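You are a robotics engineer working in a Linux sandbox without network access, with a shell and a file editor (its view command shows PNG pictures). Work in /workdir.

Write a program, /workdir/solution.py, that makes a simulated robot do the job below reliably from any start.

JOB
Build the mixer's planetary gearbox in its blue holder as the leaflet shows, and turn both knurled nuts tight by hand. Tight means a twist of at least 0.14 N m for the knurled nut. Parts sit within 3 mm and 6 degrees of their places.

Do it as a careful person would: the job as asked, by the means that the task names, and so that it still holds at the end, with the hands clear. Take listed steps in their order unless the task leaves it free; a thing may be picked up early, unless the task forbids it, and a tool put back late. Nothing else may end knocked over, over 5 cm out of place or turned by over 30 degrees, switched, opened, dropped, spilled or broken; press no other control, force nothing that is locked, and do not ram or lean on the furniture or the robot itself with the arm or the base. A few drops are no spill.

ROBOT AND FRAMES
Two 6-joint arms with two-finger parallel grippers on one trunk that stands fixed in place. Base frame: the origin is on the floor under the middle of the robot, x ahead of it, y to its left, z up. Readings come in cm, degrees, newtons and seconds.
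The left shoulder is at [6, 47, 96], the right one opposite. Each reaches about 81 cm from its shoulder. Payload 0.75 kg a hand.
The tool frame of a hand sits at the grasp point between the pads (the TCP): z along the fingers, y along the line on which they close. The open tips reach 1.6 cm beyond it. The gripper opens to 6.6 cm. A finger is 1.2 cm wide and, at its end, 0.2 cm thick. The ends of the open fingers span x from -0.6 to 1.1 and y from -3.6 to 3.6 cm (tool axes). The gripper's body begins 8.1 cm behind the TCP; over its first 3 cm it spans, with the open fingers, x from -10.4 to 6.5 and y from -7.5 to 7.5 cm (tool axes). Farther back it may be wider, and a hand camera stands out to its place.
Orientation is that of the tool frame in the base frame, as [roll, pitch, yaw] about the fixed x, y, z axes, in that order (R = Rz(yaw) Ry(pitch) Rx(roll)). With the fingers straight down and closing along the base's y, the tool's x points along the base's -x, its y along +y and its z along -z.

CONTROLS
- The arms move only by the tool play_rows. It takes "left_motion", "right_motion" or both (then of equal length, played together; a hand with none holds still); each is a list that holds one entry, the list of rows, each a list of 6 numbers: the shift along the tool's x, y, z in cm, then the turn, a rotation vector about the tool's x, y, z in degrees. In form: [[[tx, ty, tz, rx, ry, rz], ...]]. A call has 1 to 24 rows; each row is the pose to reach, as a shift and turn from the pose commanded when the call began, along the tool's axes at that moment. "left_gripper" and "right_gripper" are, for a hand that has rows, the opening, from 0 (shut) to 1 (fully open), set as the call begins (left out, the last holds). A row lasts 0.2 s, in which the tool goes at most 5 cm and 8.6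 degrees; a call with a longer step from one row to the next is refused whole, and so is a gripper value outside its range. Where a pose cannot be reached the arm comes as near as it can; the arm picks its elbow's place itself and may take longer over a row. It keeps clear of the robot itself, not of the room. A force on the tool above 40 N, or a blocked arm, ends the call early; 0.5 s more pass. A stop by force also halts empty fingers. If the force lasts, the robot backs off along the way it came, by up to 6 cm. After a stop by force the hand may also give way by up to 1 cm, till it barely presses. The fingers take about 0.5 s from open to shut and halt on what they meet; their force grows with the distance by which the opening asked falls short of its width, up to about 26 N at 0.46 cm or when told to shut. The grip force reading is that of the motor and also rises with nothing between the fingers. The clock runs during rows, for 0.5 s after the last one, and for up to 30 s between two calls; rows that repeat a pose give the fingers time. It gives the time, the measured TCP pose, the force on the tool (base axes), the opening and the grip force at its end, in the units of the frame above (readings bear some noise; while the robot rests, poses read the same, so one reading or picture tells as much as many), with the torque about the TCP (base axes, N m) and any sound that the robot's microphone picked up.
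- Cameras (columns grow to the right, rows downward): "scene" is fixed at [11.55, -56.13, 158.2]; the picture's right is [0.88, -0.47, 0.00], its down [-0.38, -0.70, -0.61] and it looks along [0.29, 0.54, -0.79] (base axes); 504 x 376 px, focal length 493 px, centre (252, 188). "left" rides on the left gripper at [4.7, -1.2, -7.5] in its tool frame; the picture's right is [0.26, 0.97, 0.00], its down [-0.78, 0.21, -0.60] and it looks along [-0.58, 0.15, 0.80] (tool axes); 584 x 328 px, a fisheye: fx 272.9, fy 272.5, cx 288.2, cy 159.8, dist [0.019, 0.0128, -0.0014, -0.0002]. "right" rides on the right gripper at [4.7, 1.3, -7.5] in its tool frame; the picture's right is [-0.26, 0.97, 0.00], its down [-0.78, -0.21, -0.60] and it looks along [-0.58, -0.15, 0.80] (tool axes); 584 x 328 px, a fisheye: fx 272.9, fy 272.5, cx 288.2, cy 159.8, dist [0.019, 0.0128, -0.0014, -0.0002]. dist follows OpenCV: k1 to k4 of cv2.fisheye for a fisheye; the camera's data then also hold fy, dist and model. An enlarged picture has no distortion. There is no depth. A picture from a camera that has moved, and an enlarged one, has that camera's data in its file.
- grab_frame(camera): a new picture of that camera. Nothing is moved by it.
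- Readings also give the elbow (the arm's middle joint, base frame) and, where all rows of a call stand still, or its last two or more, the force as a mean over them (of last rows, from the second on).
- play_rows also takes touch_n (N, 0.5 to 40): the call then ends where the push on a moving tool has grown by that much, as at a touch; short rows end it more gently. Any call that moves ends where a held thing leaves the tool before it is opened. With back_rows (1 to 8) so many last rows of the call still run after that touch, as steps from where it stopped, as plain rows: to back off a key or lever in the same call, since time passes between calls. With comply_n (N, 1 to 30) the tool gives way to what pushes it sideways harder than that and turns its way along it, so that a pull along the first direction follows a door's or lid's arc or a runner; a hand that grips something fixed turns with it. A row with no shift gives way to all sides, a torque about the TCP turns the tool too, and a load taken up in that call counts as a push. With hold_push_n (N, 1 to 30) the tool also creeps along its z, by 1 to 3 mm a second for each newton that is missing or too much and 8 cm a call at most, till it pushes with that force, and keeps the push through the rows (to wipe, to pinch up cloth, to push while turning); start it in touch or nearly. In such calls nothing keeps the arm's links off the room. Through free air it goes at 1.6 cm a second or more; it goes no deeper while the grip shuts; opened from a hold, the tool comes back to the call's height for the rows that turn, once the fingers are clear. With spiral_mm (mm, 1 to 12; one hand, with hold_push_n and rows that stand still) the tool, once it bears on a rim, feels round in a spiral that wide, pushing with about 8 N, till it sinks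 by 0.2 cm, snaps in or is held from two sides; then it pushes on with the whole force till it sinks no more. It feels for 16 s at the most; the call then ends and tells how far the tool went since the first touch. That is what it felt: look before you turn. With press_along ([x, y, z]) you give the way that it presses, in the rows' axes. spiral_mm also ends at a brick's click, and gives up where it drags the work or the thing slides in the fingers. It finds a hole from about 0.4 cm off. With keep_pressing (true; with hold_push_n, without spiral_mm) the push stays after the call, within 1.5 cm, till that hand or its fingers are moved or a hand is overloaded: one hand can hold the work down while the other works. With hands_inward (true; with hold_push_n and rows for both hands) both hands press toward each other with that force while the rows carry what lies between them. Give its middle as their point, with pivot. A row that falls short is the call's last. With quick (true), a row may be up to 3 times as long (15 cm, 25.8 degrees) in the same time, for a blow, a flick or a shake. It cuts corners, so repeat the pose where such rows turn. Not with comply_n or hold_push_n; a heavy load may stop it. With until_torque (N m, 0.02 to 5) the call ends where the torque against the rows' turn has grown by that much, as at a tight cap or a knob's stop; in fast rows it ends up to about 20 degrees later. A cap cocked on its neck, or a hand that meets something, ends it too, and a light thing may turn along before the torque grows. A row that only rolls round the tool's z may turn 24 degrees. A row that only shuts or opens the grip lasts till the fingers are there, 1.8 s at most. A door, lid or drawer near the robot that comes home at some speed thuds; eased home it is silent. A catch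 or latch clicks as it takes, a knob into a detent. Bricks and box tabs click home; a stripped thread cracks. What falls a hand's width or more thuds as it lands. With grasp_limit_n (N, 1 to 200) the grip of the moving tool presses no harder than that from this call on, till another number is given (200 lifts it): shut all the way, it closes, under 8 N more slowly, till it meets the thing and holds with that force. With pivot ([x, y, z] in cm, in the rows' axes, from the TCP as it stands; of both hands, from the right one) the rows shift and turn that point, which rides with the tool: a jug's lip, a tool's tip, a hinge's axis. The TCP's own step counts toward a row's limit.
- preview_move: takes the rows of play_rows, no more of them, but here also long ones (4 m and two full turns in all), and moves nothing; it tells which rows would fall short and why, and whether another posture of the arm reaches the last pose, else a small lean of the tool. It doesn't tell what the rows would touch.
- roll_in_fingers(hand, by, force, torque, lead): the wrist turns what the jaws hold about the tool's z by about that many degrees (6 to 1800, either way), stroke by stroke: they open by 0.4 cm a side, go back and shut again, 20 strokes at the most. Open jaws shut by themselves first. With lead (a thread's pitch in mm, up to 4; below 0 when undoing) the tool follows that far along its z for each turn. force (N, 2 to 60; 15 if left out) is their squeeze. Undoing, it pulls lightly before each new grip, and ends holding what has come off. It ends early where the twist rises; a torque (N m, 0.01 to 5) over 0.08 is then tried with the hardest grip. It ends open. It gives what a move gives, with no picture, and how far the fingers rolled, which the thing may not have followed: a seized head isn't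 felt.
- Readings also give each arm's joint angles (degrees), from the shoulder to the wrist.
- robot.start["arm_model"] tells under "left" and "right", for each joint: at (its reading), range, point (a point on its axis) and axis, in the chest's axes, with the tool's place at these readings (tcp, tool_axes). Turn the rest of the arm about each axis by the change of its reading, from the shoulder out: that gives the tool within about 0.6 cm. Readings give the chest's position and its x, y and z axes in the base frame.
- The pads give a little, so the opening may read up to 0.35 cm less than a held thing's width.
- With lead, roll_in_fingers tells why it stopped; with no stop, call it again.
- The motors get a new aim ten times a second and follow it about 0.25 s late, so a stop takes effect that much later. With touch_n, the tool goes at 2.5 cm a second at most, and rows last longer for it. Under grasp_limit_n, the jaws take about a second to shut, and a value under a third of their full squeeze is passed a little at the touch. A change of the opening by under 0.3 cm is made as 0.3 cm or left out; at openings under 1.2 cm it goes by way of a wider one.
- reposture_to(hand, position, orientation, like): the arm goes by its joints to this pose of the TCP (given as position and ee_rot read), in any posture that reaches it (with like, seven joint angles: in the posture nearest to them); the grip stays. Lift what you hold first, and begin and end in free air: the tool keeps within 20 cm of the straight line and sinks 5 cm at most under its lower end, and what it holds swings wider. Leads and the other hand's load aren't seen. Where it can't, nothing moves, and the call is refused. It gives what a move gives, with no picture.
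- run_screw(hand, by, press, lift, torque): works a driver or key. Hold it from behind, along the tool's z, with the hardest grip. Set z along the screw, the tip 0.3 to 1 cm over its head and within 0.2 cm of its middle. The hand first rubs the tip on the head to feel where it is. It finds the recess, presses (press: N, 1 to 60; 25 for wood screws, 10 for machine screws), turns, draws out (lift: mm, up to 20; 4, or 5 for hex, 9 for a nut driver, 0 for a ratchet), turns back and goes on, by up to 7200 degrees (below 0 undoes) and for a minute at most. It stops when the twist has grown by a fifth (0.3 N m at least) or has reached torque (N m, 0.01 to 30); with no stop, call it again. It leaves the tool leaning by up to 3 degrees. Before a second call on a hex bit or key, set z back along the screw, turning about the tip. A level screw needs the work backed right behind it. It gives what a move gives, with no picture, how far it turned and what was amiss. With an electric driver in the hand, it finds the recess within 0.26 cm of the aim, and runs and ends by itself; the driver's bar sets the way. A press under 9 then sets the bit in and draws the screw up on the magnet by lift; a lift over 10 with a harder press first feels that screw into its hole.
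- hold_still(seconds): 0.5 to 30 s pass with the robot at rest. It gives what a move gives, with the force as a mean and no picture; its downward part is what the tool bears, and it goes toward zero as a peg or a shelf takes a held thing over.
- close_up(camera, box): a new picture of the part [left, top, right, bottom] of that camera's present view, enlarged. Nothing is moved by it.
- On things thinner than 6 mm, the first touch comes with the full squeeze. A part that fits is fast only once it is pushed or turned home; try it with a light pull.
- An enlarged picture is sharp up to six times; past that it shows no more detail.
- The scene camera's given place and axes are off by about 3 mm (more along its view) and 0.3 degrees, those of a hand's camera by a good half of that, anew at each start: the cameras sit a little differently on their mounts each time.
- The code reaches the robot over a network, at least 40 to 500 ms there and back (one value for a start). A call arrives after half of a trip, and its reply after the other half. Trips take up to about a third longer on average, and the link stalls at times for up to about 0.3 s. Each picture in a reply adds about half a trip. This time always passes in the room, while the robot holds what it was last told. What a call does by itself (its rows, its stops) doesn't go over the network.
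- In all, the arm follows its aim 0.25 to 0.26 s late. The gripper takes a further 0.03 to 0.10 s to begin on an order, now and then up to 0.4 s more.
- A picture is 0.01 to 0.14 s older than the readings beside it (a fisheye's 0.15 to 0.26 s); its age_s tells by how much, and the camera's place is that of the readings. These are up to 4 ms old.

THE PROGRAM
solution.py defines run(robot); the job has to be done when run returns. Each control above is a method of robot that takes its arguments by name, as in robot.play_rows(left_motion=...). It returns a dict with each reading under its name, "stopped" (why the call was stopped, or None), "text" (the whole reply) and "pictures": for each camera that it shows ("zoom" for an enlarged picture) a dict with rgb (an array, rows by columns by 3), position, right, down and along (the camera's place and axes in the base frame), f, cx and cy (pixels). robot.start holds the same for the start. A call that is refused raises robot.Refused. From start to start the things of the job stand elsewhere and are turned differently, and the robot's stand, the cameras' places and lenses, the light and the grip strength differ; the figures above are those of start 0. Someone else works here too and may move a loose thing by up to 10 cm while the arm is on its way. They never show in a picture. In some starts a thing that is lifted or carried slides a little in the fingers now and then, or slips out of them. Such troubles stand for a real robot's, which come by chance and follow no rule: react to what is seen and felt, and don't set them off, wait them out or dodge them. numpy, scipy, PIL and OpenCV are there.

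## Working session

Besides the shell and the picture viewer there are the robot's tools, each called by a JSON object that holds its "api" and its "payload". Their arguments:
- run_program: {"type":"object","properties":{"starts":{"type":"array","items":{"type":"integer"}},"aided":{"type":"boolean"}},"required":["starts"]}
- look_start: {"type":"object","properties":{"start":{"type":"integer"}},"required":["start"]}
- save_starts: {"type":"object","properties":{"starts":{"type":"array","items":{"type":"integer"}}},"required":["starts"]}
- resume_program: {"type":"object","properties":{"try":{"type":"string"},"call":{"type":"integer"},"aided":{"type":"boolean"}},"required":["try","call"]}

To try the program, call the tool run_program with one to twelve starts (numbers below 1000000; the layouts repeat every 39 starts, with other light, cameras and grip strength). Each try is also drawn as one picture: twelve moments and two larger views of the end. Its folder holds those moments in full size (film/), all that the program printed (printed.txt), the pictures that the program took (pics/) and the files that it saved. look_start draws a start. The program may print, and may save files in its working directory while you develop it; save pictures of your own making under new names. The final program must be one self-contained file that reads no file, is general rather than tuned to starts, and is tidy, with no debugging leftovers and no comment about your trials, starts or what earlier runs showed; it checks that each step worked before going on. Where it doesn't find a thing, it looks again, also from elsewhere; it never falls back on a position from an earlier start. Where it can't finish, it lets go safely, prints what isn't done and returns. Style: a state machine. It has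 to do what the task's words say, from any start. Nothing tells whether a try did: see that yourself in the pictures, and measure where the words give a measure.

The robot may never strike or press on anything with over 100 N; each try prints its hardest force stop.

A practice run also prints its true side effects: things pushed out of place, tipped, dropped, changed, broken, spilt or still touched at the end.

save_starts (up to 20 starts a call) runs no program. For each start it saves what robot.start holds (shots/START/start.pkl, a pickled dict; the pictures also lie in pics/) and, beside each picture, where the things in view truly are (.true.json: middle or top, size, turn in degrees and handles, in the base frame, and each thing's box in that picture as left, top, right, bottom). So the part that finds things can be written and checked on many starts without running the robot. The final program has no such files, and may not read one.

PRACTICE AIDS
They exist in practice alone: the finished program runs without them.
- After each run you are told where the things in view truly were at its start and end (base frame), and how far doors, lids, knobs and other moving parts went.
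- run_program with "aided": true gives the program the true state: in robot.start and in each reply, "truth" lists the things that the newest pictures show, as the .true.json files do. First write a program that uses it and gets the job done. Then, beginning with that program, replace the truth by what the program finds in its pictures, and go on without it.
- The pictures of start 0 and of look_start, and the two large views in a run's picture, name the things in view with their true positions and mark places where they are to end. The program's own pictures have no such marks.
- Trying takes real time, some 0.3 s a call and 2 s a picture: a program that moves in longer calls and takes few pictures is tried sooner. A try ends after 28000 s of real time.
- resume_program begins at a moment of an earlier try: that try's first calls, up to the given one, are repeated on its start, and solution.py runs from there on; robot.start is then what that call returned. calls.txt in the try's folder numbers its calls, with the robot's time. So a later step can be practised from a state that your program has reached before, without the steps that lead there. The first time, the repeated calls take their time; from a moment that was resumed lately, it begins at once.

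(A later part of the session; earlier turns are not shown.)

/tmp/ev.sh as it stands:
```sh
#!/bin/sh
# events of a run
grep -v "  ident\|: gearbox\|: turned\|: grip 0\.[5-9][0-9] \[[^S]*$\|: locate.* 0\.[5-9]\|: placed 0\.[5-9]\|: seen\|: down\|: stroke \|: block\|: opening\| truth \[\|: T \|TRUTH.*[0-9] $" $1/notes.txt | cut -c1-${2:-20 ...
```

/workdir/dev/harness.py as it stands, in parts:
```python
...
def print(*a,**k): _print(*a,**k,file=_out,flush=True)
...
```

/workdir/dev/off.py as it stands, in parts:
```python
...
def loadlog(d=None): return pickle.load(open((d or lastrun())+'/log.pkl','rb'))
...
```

View /workdir/v/a.png

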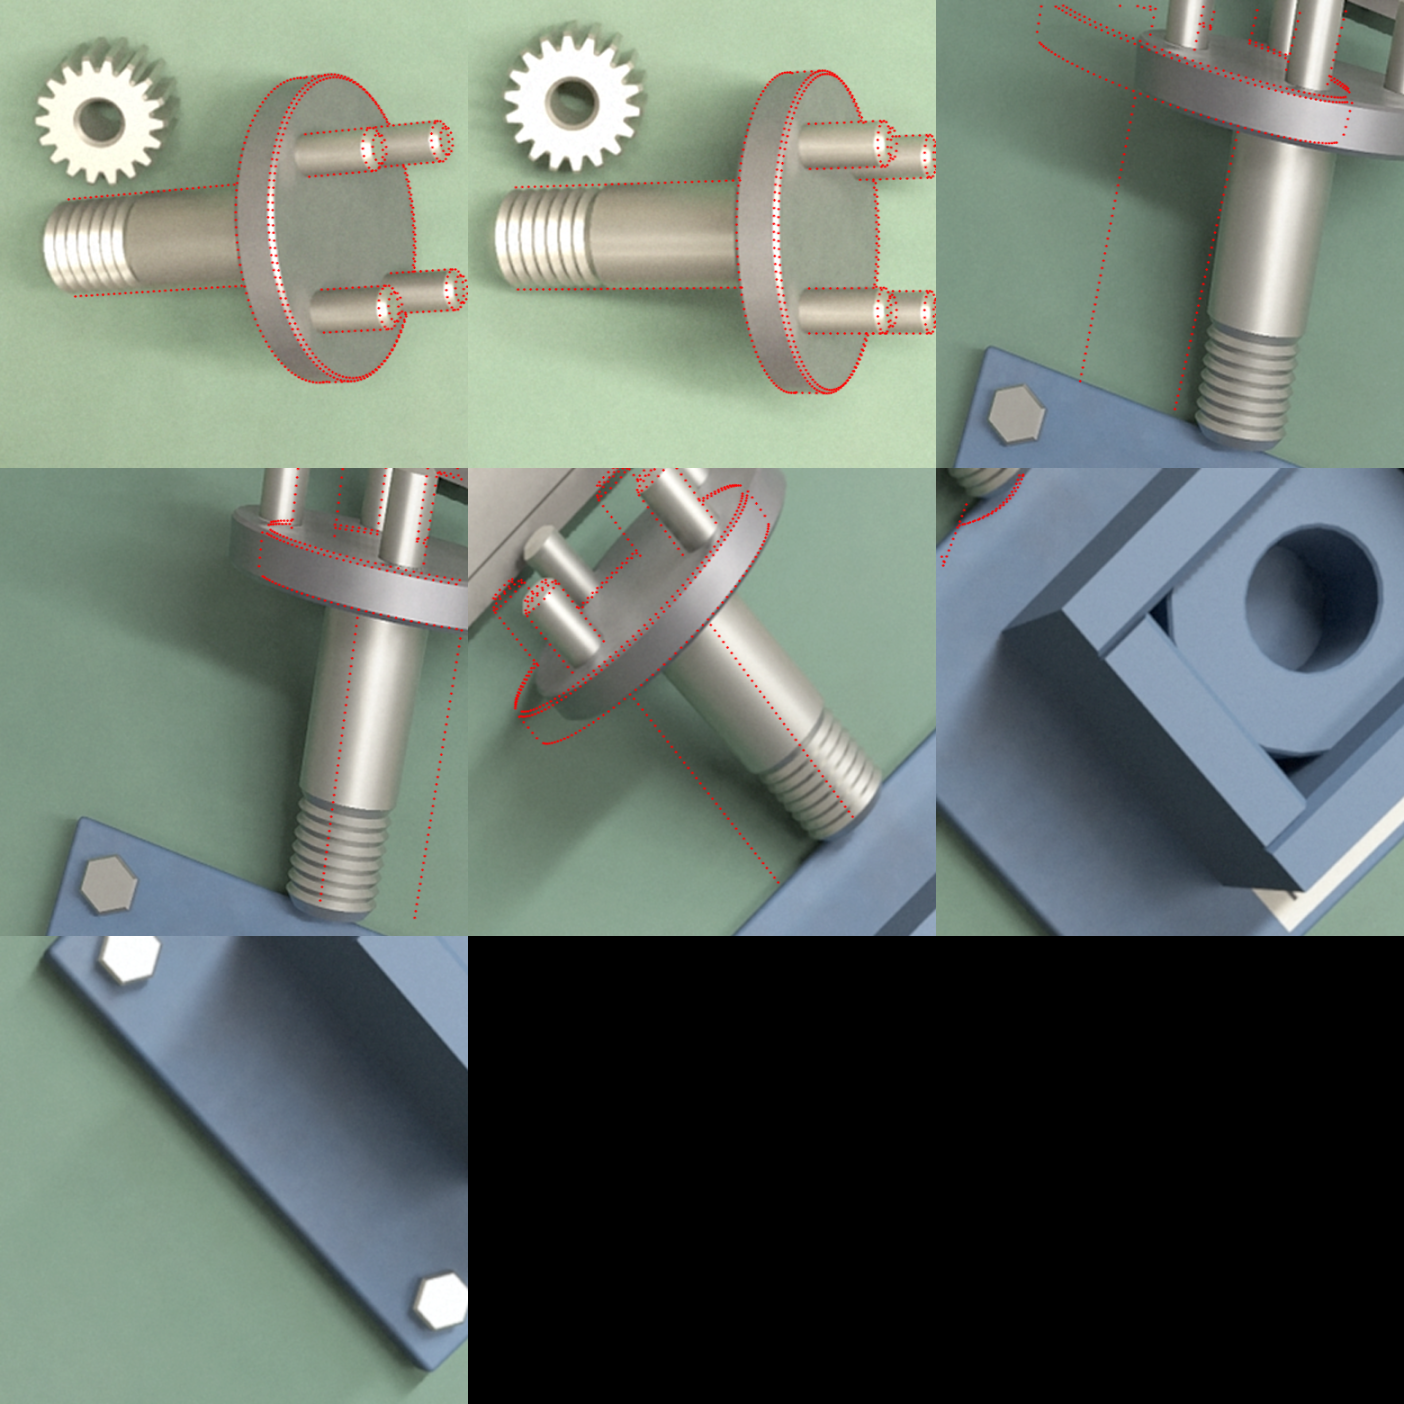

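```bash
cd /workdir; for s in 7 8; do echo "=== $s"; /tmp/ev.sh runs/040_start$s | uniq -f1 | head -70; done
```

```text
=== 7
23: fingers 0.93 [ 0.38 -0.21 -0.32] 7
23: [ 0.48  0.36 -0.65 -1.23  1.53  2.19] [49.82  0.55 74.  ] 0.15
43: fingers 0.95 [-0.18 -0.02 -0.28] 14
43: [-0.72 -0.13 -0.    2.92  0.66 -0.73] [49.8   0.76 74.  ] -0.04
87: STOCK [('black planet carrier', [56.1, -18.0, 76.0], 0)] 19 []
87: == housing left -20 120 120 0.41  [43.55 14.83 77.75] 0.00
125: == large bearing left -20 90 110 0.43  [53.41 10.7  74.45] 0.00
184: == output carrier left -20 30 120 0.43  [40.8   6.24 77.  ] 0.00
243: == steel planet right -25 0 210 0.61  [ 35.98 -19.64  74.6 ] 0.00
277: == steel planet left -25 100 150 0.61  [35.73 -9.88 74.6 ] 0.00
316: == steel planet right -25 0 240 0.61  [ 49.88 -31.55  74.6 ] 0.00
359: == steel planet right -25 0 250 1.02  [ 31.88 -14.55  74.6 ] 0.00
394: == tall black ring gear left -20 300 120 0.52  [37.26 28.7  75.  ] 0.00
441: == black planet carrier right -20 140 240 0.60  [ 56.14 -18.01  77.3 ] 0.00
486: == bronze planet left -20 90 120 0.53  [39.71 -1.32 74.45] 0.00
524: == bronze planet right -25 140 240 0.68  [44.86 -8.87 74.45] 0.00
568: == bronze planet left -20 110 90 1.55  [41.02 -5.52 74.45] 0.00
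602: == short bronze ring gear left -20 300 120 1.18  [46.4  28.08 74.7 ] 0.00
665: grip 0.68 [-0.   -0.01  0.01 -0.12 -0.13 -0.15] SLID 0.80 [ 0.03 -0.04  0.06 -2.92 -2.08  0.18]
707: grip 0.50 [-0.02  0.04  0.07  0.18  0.2   0.14] SLID 0.76 [-0.07  0.12  0.04  7.89  4.29 -0.81]
760: placed 0.25 [ 0.01  0.01 -0.25  0.01 -0.03 -1.45]
check: the gearbox does not look as it should
Not done: short bronze ring gear, motor pinion, end cover, small bearing, knurled nut, knurled nut
=== 8
23: fingers 0.94 [-0.1   0.21 -0.04] 7
23: [ 0.1   0.06  0.12 -2.74 -0.09 -0.89] [50.62  1.36 74.  ] 0.48
43: fingers 0.94 [-0.08 -0.12  0.06] 14
43: [-0.34  0.25 -0.39  1.41 -0.33 -1.06] [50.21  0.95 74.  ] 0.14
83: STOCK [('black planet carrier', [54.9, -18.3, 76.0], 0), ('motor pinion', [49.0, 4.8, 74.6], 0)] 19 []
83: == motor pinion left -30 90 30 2.33 ASIDE [48.98  4.8  76.5 ] 0.00
111: set down 1.14/2 1.06/3 0.91/2 0.69/2 0.51/2 0.27/2 0.14/2 -0.01/2 -0.02/4 -0.03/7
117: == housing left -20 120 120 0.41  [49.31 14.81 77.75] 0.00
135: grip 0.61 [ 0.06 -0.07 -0.15 -0.02 -0.16 -3.27] SLID 0.71 [ 0.06 -0.07 -0.16  0.13 -0.2   3.58]
152: == large bearing right -25 0 250 0.61  [ 44.47 -19.17  74.45] 0.00
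pick: the large bearing is not where it was
158: lacking ['large bearing']
166: == large bearing right -25 180 250 1.61  [ 39.35 -14.27  74.45] 0.00
206: == output carrier right -25 0 250 0.63  [ 50.09 -33.56  77.  ] 0.00
254: grip 0.59 [-0.05 -0.13  0.04 -0.05  0.01 -3.15] SLID 0.71 [-0.18 -0.4   0.03 -3.58  1.61 -2.43]
259: == steel planet right -25 0 240 0.61  [34.69 -9.16 74.6 ] 0.00
304: == steel planet right -30 0 250 0.90  [ 44.42 -29.46  74.6 ] 0.00
338: == steel planet right -25 0 210 0.62  [ 36.77 -16.88  74.6 ] 0.00
389: == steel planet right -30 0 180 0.92  [ 36.45 -25.23  74.6 ] 0.00
425: == tall black ring gear left -25 100 100 0.71  [37.31 29.41 75.  ] 0.00
495: == black planet carrier right -25 130 240 0.62  [ 54.9  -18.28  77.3 ] 0.00
539: == bronze planet left -25 90 110 0.61  [40.09 -1.67 74.45] 0.00
555: !! play_rows ['stopped in row 7 (left hand): the held thing left the tool; the commanded pose is now the measured one']
pick: stopped in row 7 (left hand): the held thing left the tool; the commanded pose is now the measured one
559: lacking ['bronze planet']
567: == bronze planet right -25 110 270 0.86  [ 48.85 -19.64  74.45] 0.00
613: == bronze planet right -30 140 250 0.95  [40.87 -7.32 74.45] 0.00
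660: == bronze planet left -20 100 90 1.44  [41.59  0.9  74.45] 0.00
700: == short bronze ring gear left -25 280 100 0.89  [47.76 25.82 74.7 ] 0.00
747: == motor pinion left -20 200 120 0.49  [39.   15.58 75.9 ] 0.00
763: grip 0.19 [ 0.07  0.1  -0.   -0.02 -0.03  1.77] SLID 0.58 [-0.31 -0.2  -0.78 -3.08  6.62 -0.02]
840: grip 0.44 [-0.03  0.01  0.   -0.04 -0.01 -0.8 ] SLID 0.56 [  0.43  -0.76   0.42 -12.37  -6.87  -3.11]
850: grip 0.20 [ 0.07 -0.04 -0.    0.04  0.04 -0.72] SLID 0.63 [-0.34  0.34  0.81  3.32  2.54 -0.62]
855: == end cover left -25 120 120 0.61  [58.38 30.61 74.79] 0.00
925: == small bearing left -20 40 120 0.58  [39.47  7.39 74.35] 0.00
960: == knurled nut right -20 110 210 0.41  [ 47.13 -13.65  74.95] 0.00
1000: strokes right -40 290 120
1017: !! play_rows ['right hand out of reach, approached as far as the arm can: row 5 (row 5: joint 6 at its end (1 is at the shoulder); short by 0.2 cm and 6.0 degrees)']
1020: !! play_rows ['right hand out of reach, approached as far as the arm can: row 22 (row 22: joint 6 at its end (1 is at the shoulder); short by 0.2 cm and 7.0 degrees)']
1021: !! play_rows ['right hand out of reach, approached as far as the arm can: row 1 (row 1: joint 6 at its end (1 is at the shoulder); short by 0.2 cm and 4.0 degrees)']
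1023: !! play_rows ['right hand out of reach, approached as far as the arm can: row 14 (row 14: joint 2 at its end (1 is at the shoulder); short by 0.3 cm and 5.0 degrees)']
1024: !! play_rows ['right hand out of reach, approached as far as the arm can: row 10 (row 10: the arm is stretched; short by 3.7 cm and 5.0 degrees)']
1026: !! play_rows ['right hand out of reach, approached as far as the arm can: row 8 (row 8: joint 4 at its end (1 is at the shoulder); short by 1.2 cm and 3.0 degrees)']
1027: !! play_rows ['right hand out of reach, approached as far as the arm can: row 3 (row 3: joint 4 at its end (1 is at the shoulder); short by 3.5 cm and 6.0 degrees)']
1028: !! play_rows ['right hand out of reach, approached as far as the arm can: row 8 (row 8: joint 2 at its end (1 is at the shoulder); short by 3.5 cm and 4.0 degrees)']
1031: !! play_rows ['stopped in row 10 (right hand): the force on the tool passed its limit at 40 N (the readings are from after the stop); the commanded pose is now the measured one']
screw: stopped in row 10 (right hand): the force on the tool passed its limit at 40 N (the readings are from after the stop); the commanded pose is now the measured one
check: the gearbox does not look as it should
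Not done: knurled nut, knurled nut
```

```bash
cd /workdir; sed -n '/^1000: strokes/,$p' runs/040_start8/notes.txt | cut -c1-190 | head -40; cat > /tmp/x.py <<'E'
exec(open('/workdir/dev/lib.py').read())
L=loadlog('runs/040_start8')
for l in L:
    if 1000<=l.get('drive',0)<=1032: print(l['drive'],l['q0'],l['aim'],l['q'],l['n'],l['lag'])
    if 1000<=l.get('n',0)<=1032 and 'name' in l and 'right_position' in l['r']: print('      ',l['r'].get('right_position'),l['r'].get('right_joint angles'))
E
python3 /tmp/x.py | cut -c1-210
```

```text
1000: strokes right -40 290 120
1003: gearbox 0.72 1179 [-0.11  0.02  0.01 -0.22 -0.06  0.09]
1003: turned housing 516.49 [ 0.    0.   -0.    0.    0.    0.09]
1004: placed 0.79 [ 0.01 -0.01  0.01  0.34  0.17  0.18]
1007: gearbox 0.70 985 [-0.01  0.01 -0.01  0.02 -0.09 -0.07]
1007: turned housing 415.76 [ 0.    0.   -0.    0.   -0.    0.06]
1008: placed 0.77 [ 0.01 -0.02  0.01  0.41  0.3   0.05]
1017: !! play_rows ['right hand out of reach, approached as far as the arm can: row 5 (row 5: joint 6 at its end (1 is at the shoulder); short by 0.2 cm and 6.0 degrees)']
1017: stroke 0 12 [ 0.1  -0.08  0.02] [-3.  -4.  -2.3] 1.86 [  0.79  -0.15   0.72  19.16   4.18 -70.16] [0. 0. 0.]
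1020: !! play_rows ['right hand out of reach, approached as far as the arm can: row 22 (row 22: joint 6 at its end (1 is at the shoulder); short by 0.2 cm and 7.0 degrees)']
1021: !! play_rows ['right hand out of reach, approached as far as the arm can: row 1 (row 1: joint 6 at its end (1 is at the shoulder); short by 0.2 cm and 4.0 degrees)']
1023: !! play_rows ['right hand out of reach, approached as far as the arm can: row 14 (row 14: joint 2 at its end (1 is at the shoulder); short by 0.3 cm and 5.0 degrees)']
1024: !! play_rows ['right hand out of reach, approached as far as the arm can: row 10 (row 10: the arm is stretched; short by 3.7 cm and 5.0 degrees)']
1026: !! play_rows ['right hand out of reach, approached as far as the arm can: row 8 (row 8: joint 4 at its end (1 is at the shoulder); short by 1.2 cm and 3.0 degrees)']
1027: !! play_rows ['right hand out of reach, approached as far as the arm can: row 3 (row 3: joint 4 at its end (1 is at the shoulder); short by 3.5 cm and 6.0 degrees)']
1028: !! play_rows ['right hand out of reach, approached as far as the arm can: row 8 (row 8: joint 2 at its end (1 is at the shoulder); short by 3.5 cm and 4.0 degrees)']
1031: !! play_rows ['stopped in row 10 (right hand): the force on the tool passed its limit at 40 N (the readings are from after the stop); the commanded pose is now the measured one']
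screw: stopped in row 10 (right hand): the force on the tool passed its limit at 40 N (the readings are from after the stop); the commanded pose is now the measured one
1035: gearbox 0.00 0 [0. 0. 0. 0. 0. 0.]
check: the gearbox does not look as it should
1039: gearbox 0.00 0 [0. 0. 0. 0. 0. 0.]
check: the gearbox does not look as it should
1043: gearbox 0.00 0 [0. 0. 0. 0. 0. 0.]
check: the gearbox does not look as it should
1047: gearbox 0.00 0 [0. 0. 0. 0. 0. 0.]
check: the gearbox does not look as it should
1051: gearbox 0.00 0 [0. 0. 0. 0. 0. 0.]
check: the gearbox does not look as it should
1055: gearbox 0.00 0 [0. 0. 0. 0. 0. 0.]
check: the gearbox does not look as it should
1059: gearbox 0.00 0 [0. 0. 0. 0. 0. 0.]
check: the gearbox does not look as it should
Not done: knurled nut, knurled nut
       [49.67, -3.34, 88.6] [40.4, 51.7, 0.0, 43.0, 14.9, 72.7, -30.4]
       [50.38, -3.49, 88.69] [33.2, 57.4, 0.0, 37.9, 38.2, 78.3, 98.5]
1002 [  47.76   48.1    48.19   -8.26   66.42 -159.64] [33.33 56.2  40.15 38.08 77.05 97.69] [33.24 57.46 37.78 38.15 78.39 98.61] 47 [ 0.09 -2.32  1.09 -0.77 -0.82 -0.  ]
       [50.45, -3.41, 88.52] [33.2, 57.4, 0.0, 38.3, 38.4, 77.7, 98.3]
       [50.37, -3.42, 87.14] [33.3, 57.5, 0.0, 40.8, 38.7, 75.3, 96.3]
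1006 [33.25 57.4  38.3  38.36 77.63 98.36] [33.76 56.73 42.41 38.33 74.8  95.58] [33.3  57.48 40.79 38.7  75.36 96.3 ] 4 [ 0.09 -2.47  1.24 -0.67 -0.97 -0.15]
       [50.31, -3.47, 86.9] [33.3, 57.6, 0.0, 40.8, 38.5, 75.5, 96.1]
1009 [33.48 57.29 41.15 38.6  75.04 96.32] [33.76 56.9  42.64 38.04 74.8  95.34] [33.35 57.65 40.8  38.44 75.45 96.14] 2 [ 0.11 -2.46  1.26 -0.67 -0.87 -0.29]
       [50.14, -3.44, 86.45] [33.5, 58.0, 0.0, 40.9, 38.3, 75.5, 96.0]
1010 [33.35 57.65 40.8  38.44 75.45 96.14] [33.82 57.14 42.75 38.04 74.73 95.1 ] [33.52 57.99 40.89 38.24 75.44 96.07] 2 [ 0.11 -2.46  1.26 -0.67 -0.87 -0.29]
       [50.16, -3.43, 86.36] [33.5, 58.0, 0.0, 41.0, 38.3, 75.2, 95.6]
1011 [33.52 57.99 40.89 38.24 75.44 96.07] [33.83 57.45 42.77 38.04 74.53 94.88] [33.53 57.85 41.33 38.26 74.98 95.66] 2 [ 0.11 -2.46  1.26 -0.67 -0.87 -0.29]
       [50.19, -3.41, 86.12] [33.5, 58.2, 0.0, 41.1, 38.3, 74.9, 95.4]
1012 [33.53 57.85 41.33 38.26 74.98 95.66] [33.83 57.74 42.8  38.04 74.37 94.71] [33.54 58.08 41.34 38.29 74.75 95.43] 2 [ 0.11 -2.46  1.26 -0.67 -0.87 -0.29]
       [50.15, -3.49, 85.68] [33.5, 58.3, 0.0, 41.7, 38.3, 74.5, 95.1]
1013 [33.54 58.08 41.34 38.29 74.75 95.43] [33.83 57.96 42.89 38.04 74.25 94.56] [33.53 58.34 41.59 38.19 74.57 95.15] 2 [ 0.11 -2.46  1.26 -0.67 -0.87 -0.29]
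       [50.1, -3.48, 85.38] [33.5, 59.1, 0.0, 40.8, 38.3, 75.1, 95.3]
       [48.54, -3.2, 85.51] [46.0, 37.4, 0.0, 82.0, -1.3, 23.9, 90.6]
       [48.97, -3.16, 85.45] [47.7, 37.4, 0.0, 84.0, -20.5, 19.5, 142.4]
       [48.58, -3.14, 85.33] [48.0, 37.4, 0.0, 83.5, -18.5, 21.4, 175.1]
1017 [33.52 59.05 40.79 38.23 75.16 95.43] [ 57.73  50.98  56.14 -43.74  62.48 -95.64] [ 48.06  37.4   83.49 -18.64  21.47 175.34] 24 [ 0.11 -2.46  1.26 -0.67 -0.87 -0.29]
       [48.63, -3.14, 85.37] [47.9, 37.4, 0.0, 83.5, -18.2, 21.3, 175.0]
       [49.14, -4.5, 83.3] [41.1, 46.3, 0.0, 64.4, 13.6, 50.5, -30.9]
       [50.04, -4.64, 84.68] [43.8, 39.3, 0.0, 78.7, 0.3, 28.6, -174.6]
       [50.04, -4.64, 84.71] [44.4, 39.3, 0.0, 78.8, -3.4, 28.4, -174.4]
       [48.78, -3.47, 85.67] [46.7, 39.6, 0.0, 74.9, -6.3, 35.5, 23.7]
       [50.82, -2.12, 86.03] [55.2, 70.6, 0.0, 15.3, -34.0, 86.9, 28.2]
1023 [ 47.96  37.38  83.46 -18.17  21.38 175.06] [33.64 57.52 43.3  38.2  73.63 93.99] [ 55.19  70.32  15.97 -34.05  86.6   28.52] 32 [ 0.26 -2.31  1.11 -0.82 -0.72 -0.44]
       [50.86, -24.3, 120.72] [17.0, 32.2, 0.0, 17.1, 27.1, 109.8, -38.2]
1024 [ 55.19  70.32  15.97 -34.05  86.6   28.52] [    27.55     38.87 -14529.31    351.06   7041.56  -4249.7 ] [ 17.08  31.96  17.49  27.01 109.57 -38.18] 2 [ 0.11 -2.46  1.26 -0.67 -0.87 -0.29]
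       [20.78, -6.1, 150.66] [53.3, -4.8, 0.0, 66.5, 104.2, 40.7, -58.3]
1025 [ 17.08  31.96  17.49  27.01 109.57 -38.18] [  803.75    34.44 -1513.94 -2073.54   681.27  2030.69] [ 53.3   -4.79  66.46 104.31  40.68 -58.34] 2 [ 0.11 -2.46  1.26 -0.67 -0.87 -0.29]
       [49.08, -28.79, 147.58] [20.9, 36.6, 0.0, 30.8, 175.2, 78.1, -62.4]
1026 [ 53.3   -4.79  66.46 104.31  40.68 -58.34] [ 292.13   -8.1   542.89  265.57 -627.21 -717.  ] [ 20.92  36.56  30.98 175.15  78.14 -62.4 ] 2 [ 0.11 -2.46  1.26 -0.67 -0.87 -0.29]
       [58.44, -29.08, 144.65] [17.2, 49.3, 0.0, 13.4, 174.3, 56.6, -59.8]
1027 [ 20.92  36.56  30.98 175.15  78.14 -62.4 ] [ 148.77 -442.76 -124.05  418.86   83.72   44.46] [ 17.22  48.76  14.39 174.48  57.1  -59.95] 2 [ 0.11 -2.46  1.26 -0.67 -0.87 -0.29]
       [60.04, -9.04, 116.53] [22.6, 68.6, 0.0, 17.8, 132.0, 74.8, -51.7]
       [61.09, -13.96, 96.04] [17.8, 44.6, 0.0, 83.2, 122.5, 60.2, -58.7]
       [62.92, -19.48, 78.88] [18.1, 49.8, 0.0, 80.3, 81.5, 25.6, -10.7]
       [64.05, -19.94, 76.21] [19.6, 54.7, 0.0, 69.1, 41.0, 27.2, 35.4]
1031 [ 17.22  48.76  14.39 174.48  57.1  -59.95] [33.79 57.   43.03 38.2  74.09 95.07] [19.67 54.62 69.19 40.87 27.17 35.55] 84 [ 0.11 -2.46  1.26 -0.67 -0.87 -0.29]
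       [64.05, -19.94, 76.21] [19.6, 54.7, 0.0, 69.1, 41.0, 27.2, 35.4]
```

```bash
cd /workdir; sed -n '/^602: ==/,$p' runs/040_start7/notes.txt | grep -v "ident\|turned" | cut -c1-330 | head -70; ls runs/040_start7/dbg_0[67]* | tr '\n' ' '
```

```text
602: == short bronze ring gear left -20 300 120 1.18  [46.4  28.08 74.7 ] 0.00
605: locate short bronze ring gear 0.75 [ 0.01  0.26  0.   -0.19  0.39  0.41]
608: locate short bronze ring gear 0.76 [ 0.02 -0.01  0.05 -0.02  0.26 -0.02]
620: opening 5.51 [ 0.04 -0.02 -0.03 -0.01 -0.58 -0.85]
623: grip 0.76 [ 0.02  0.04 -0.02  0.06 -0.04  0.12]
626: gearbox 0.69 794 [ 0.03 -0.2  -0.02  0.07  0.25 -0.  ]
626: grip 0.74 [-0.    0.01 -0.02 -0.03  0.1  -0.03]
626: seen [ 0.25 -0.13 -4.1  -0.14  0.02  0.06] over entry 1.20
631: gearbox 0.69 791 [ 0.03 -0.01  0.01 -0.04 -0.    0.04]
631: grip 0.77 [ 0.   -0.    0.   -0.02  0.1  -0.07]
631: seen [ 0.04 -0.05 -3.44 -0.43 -0.09 -0.11] over entry 0.54
663: down 0.54/0.06/0 0.46/0.12/0 0.07/0.17/-0 -0.05/0.04/-2 -0.07/0.02/0 -0.11/0.09/2 -0.12/0.04/2 -0.13/0.10/2 -0.54/0.03/-2 -1.19/0.13/-1 -1.16/0.04/1 -1.40/0.06/1 -1.65/0.08/1 -1.70/0.14/4 -1.77/0.23/5 -1.78/0.25/6 -1.78/0.16/3 -1.78/0.16/7 -1.80/0.20/7 -1.88/0.24/9 -1.89/0.18/6 -1.87/0.13/4 -1.89/0.17/7 -1.91/0.16/5 -1.91/0
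665: gearbox 0.32 717 [ 0.17  0.05  0.14 -0.73  1.65  1.19]
665: grip 0.68 [-0.   -0.01  0.01 -0.12 -0.13 -0.15] SLID 0.80 [ 0.03 -0.04  0.06 -2.92 -2.08  0.18]
665: seen [-0.12  0.05 -0.95 -0.98  1.28  1.94] over entry -1.95
   truth [50.4, 0.4, 82.8] [82.0, 83.6] yaw 90.0 tilt 1
673: gearbox 0.37 857 [-0.22  0.04 -0.16 -0.64 -0.77  1.22]
673: grip 0.74 [-0.    0.   -0.01 -0.01  0.01  0.1 ]
673: seen [-0.28  0.12 -3.5  -0.24 -1.39  5.08] over entry 0.60
705: down 0.60/0.30/0 0.52/0.15/-1 0.42/0.12/-0 0.01/0.11/-3 -0.02/0.08/-0 -0.02/0.01/0 -0.02/0.05/1 -0.03/0.06/3 -0.03/0.09/5 -0.03/0.08/4 -0.03/0.08/1 -0.03/0.08/3 -0.04/0.10/6 -0.05/0.11/6 -0.05/0.11/3 -0.05/0.12/6 -0.08/0.11/2 -0.08/0.11/3 -0.09/0.12/2 -0.10/0.08/11 -0.41/0.17/0 -0.52/0.13/11 -0.53/0.14/4 -0.53/0.14/5 -0.52/
707: gearbox 0.57 732 [-0.05 -0.    0.01  0.3  -0.33  2.25]
707: grip 0.50 [-0.02  0.04  0.07  0.18  0.2   0.14] SLID 0.76 [-0.07  0.12  0.04  7.89  4.29 -0.81]
707: seen [  0.11  -0.02  -2.42 -10.09  -7.26   3.75] over entry -0.48
   truth [50.0, 0.4, 84.1] [82.4, 85.9] yaw 95.0 tilt 12
711: gearbox 0.58 800 [-0.04  0.05 -0.04  0.04 -0.89  0.16]
711: grip 0.73 [-0.01  0.02  0.01  0.11  0.1   0.15]
711: seen [ 0.07  0.05 -3.58 -0.19 -0.83 -0.08] over entry 0.68
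753: down 0.68/0.09/0 0.70/0.11/-1 0.72/0.21/0 0.50/0.14/0 0.27/0.06/-0 0.17/0.03/0 0.06/0.06/1 0.05/0.06/1 0.05/0.08/3 0.04/0.11/4 0.01/0.15/6 0.00/0.10/4 0.00/0.09/5 0.00/0.08/4 0.00/0.08/6 0.00/0.08/4 0.00/0.05/5 0.00/0.05/5 0.01/0.11/5 0.01/0.12/5 0.01/0.15/4 0.01/0.15/6 -0.02/0.10/5 -0.04/0.19/7 -0.04/0.19/7 -0.08/0.15/6 -0
755: gearbox 0.16 691 [ 0.    0.01  0.16  0.33 -0.1   1.14]
755: grip 0.77 [-0.   -0.    0.06 -0.04  0.03  0.07]
755: seen [ 0.49  0.06 -1.08 -0.41  3.49 -2.48] over entry -1.82
760: gearbox 0.12 732 [-0.03 -0.02 -0.12  0.72 -0.61 -0.39]
760: placed 0.25 [ 0.01  0.01 -0.25  0.01 -0.03 -1.45]
762: gearbox 0.27 822 [-0.2  -0.1   0.11 -0.74 -0.73  0.98]
check: the gearbox does not look as it should
766: gearbox 0.22 857 [-0.07 -0.07  0.06 -0.98 -0.59 -0.02]
check: the gearbox does not look as it should
770: gearbox 0.23 868 [-0.08 -0.08  0.01 -0.89 -0.69 -0.06]
check: the gearbox does not look as it should
774: gearbox 0.24 819 [-0.08 -0.09  0.01 -0.83 -0.63 -0.05]
check: the gearbox does not look as it should
778: gearbox 0.23 842 [-0.06 -0.09  0.06 -1.   -0.44 -0.08]
check: the gearbox does not look as it should
782: gearbox 0.24 872 [-0.09 -0.11  0.04 -0.78 -0.78 -0.11]
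check: the gearbox does not look as it should
786: gearbox 0.23 880 [-0.07 -0.12  0.06 -0.85 -0.62 -0.13]
check: the gearbox does not look as it should
790: gearbox 0.22 949 [-0.02 -0.07  1.15 -0.39 -0.23 -0.11]
check: the gearbox does not look as it should
Not done: short bronze ring gear, motor pinion, end cover, small bearing, knurled nut, knurled nut
runs/040_start7/dbg_0602.jpg runs/040_start7/dbg_0605.jpg runs/040_start7/dbg_0608.jpg runs/040_start7/dbg_0623.jpg runs/040_start7/dbg_0626.jpg runs/040_start7/dbg_0631.jpg runs/040_start7/dbg_0665.jpg runs/040_start7/dbg_0673.jpg runs/040_start7/dbg_0707.jpg runs/040_start7/dbg_0711.jpg runs/040_start7/dbg_0755.jpg runs/040_start7/dbg_0760.jpg runs/040_start7/dbg_0762.jpg runs/040_start7/dbg_0766.jpg runs/040_start7/dbg_0770.jpg runs/040_start7/dbg_0774.jpg runs/040_start7/dbg_0778.jpg runs/040_start7/dbg_0782.jpg runs/040_start7/dbg_0786.jpg runs/040_start7/dbg_0790.jpg 
```

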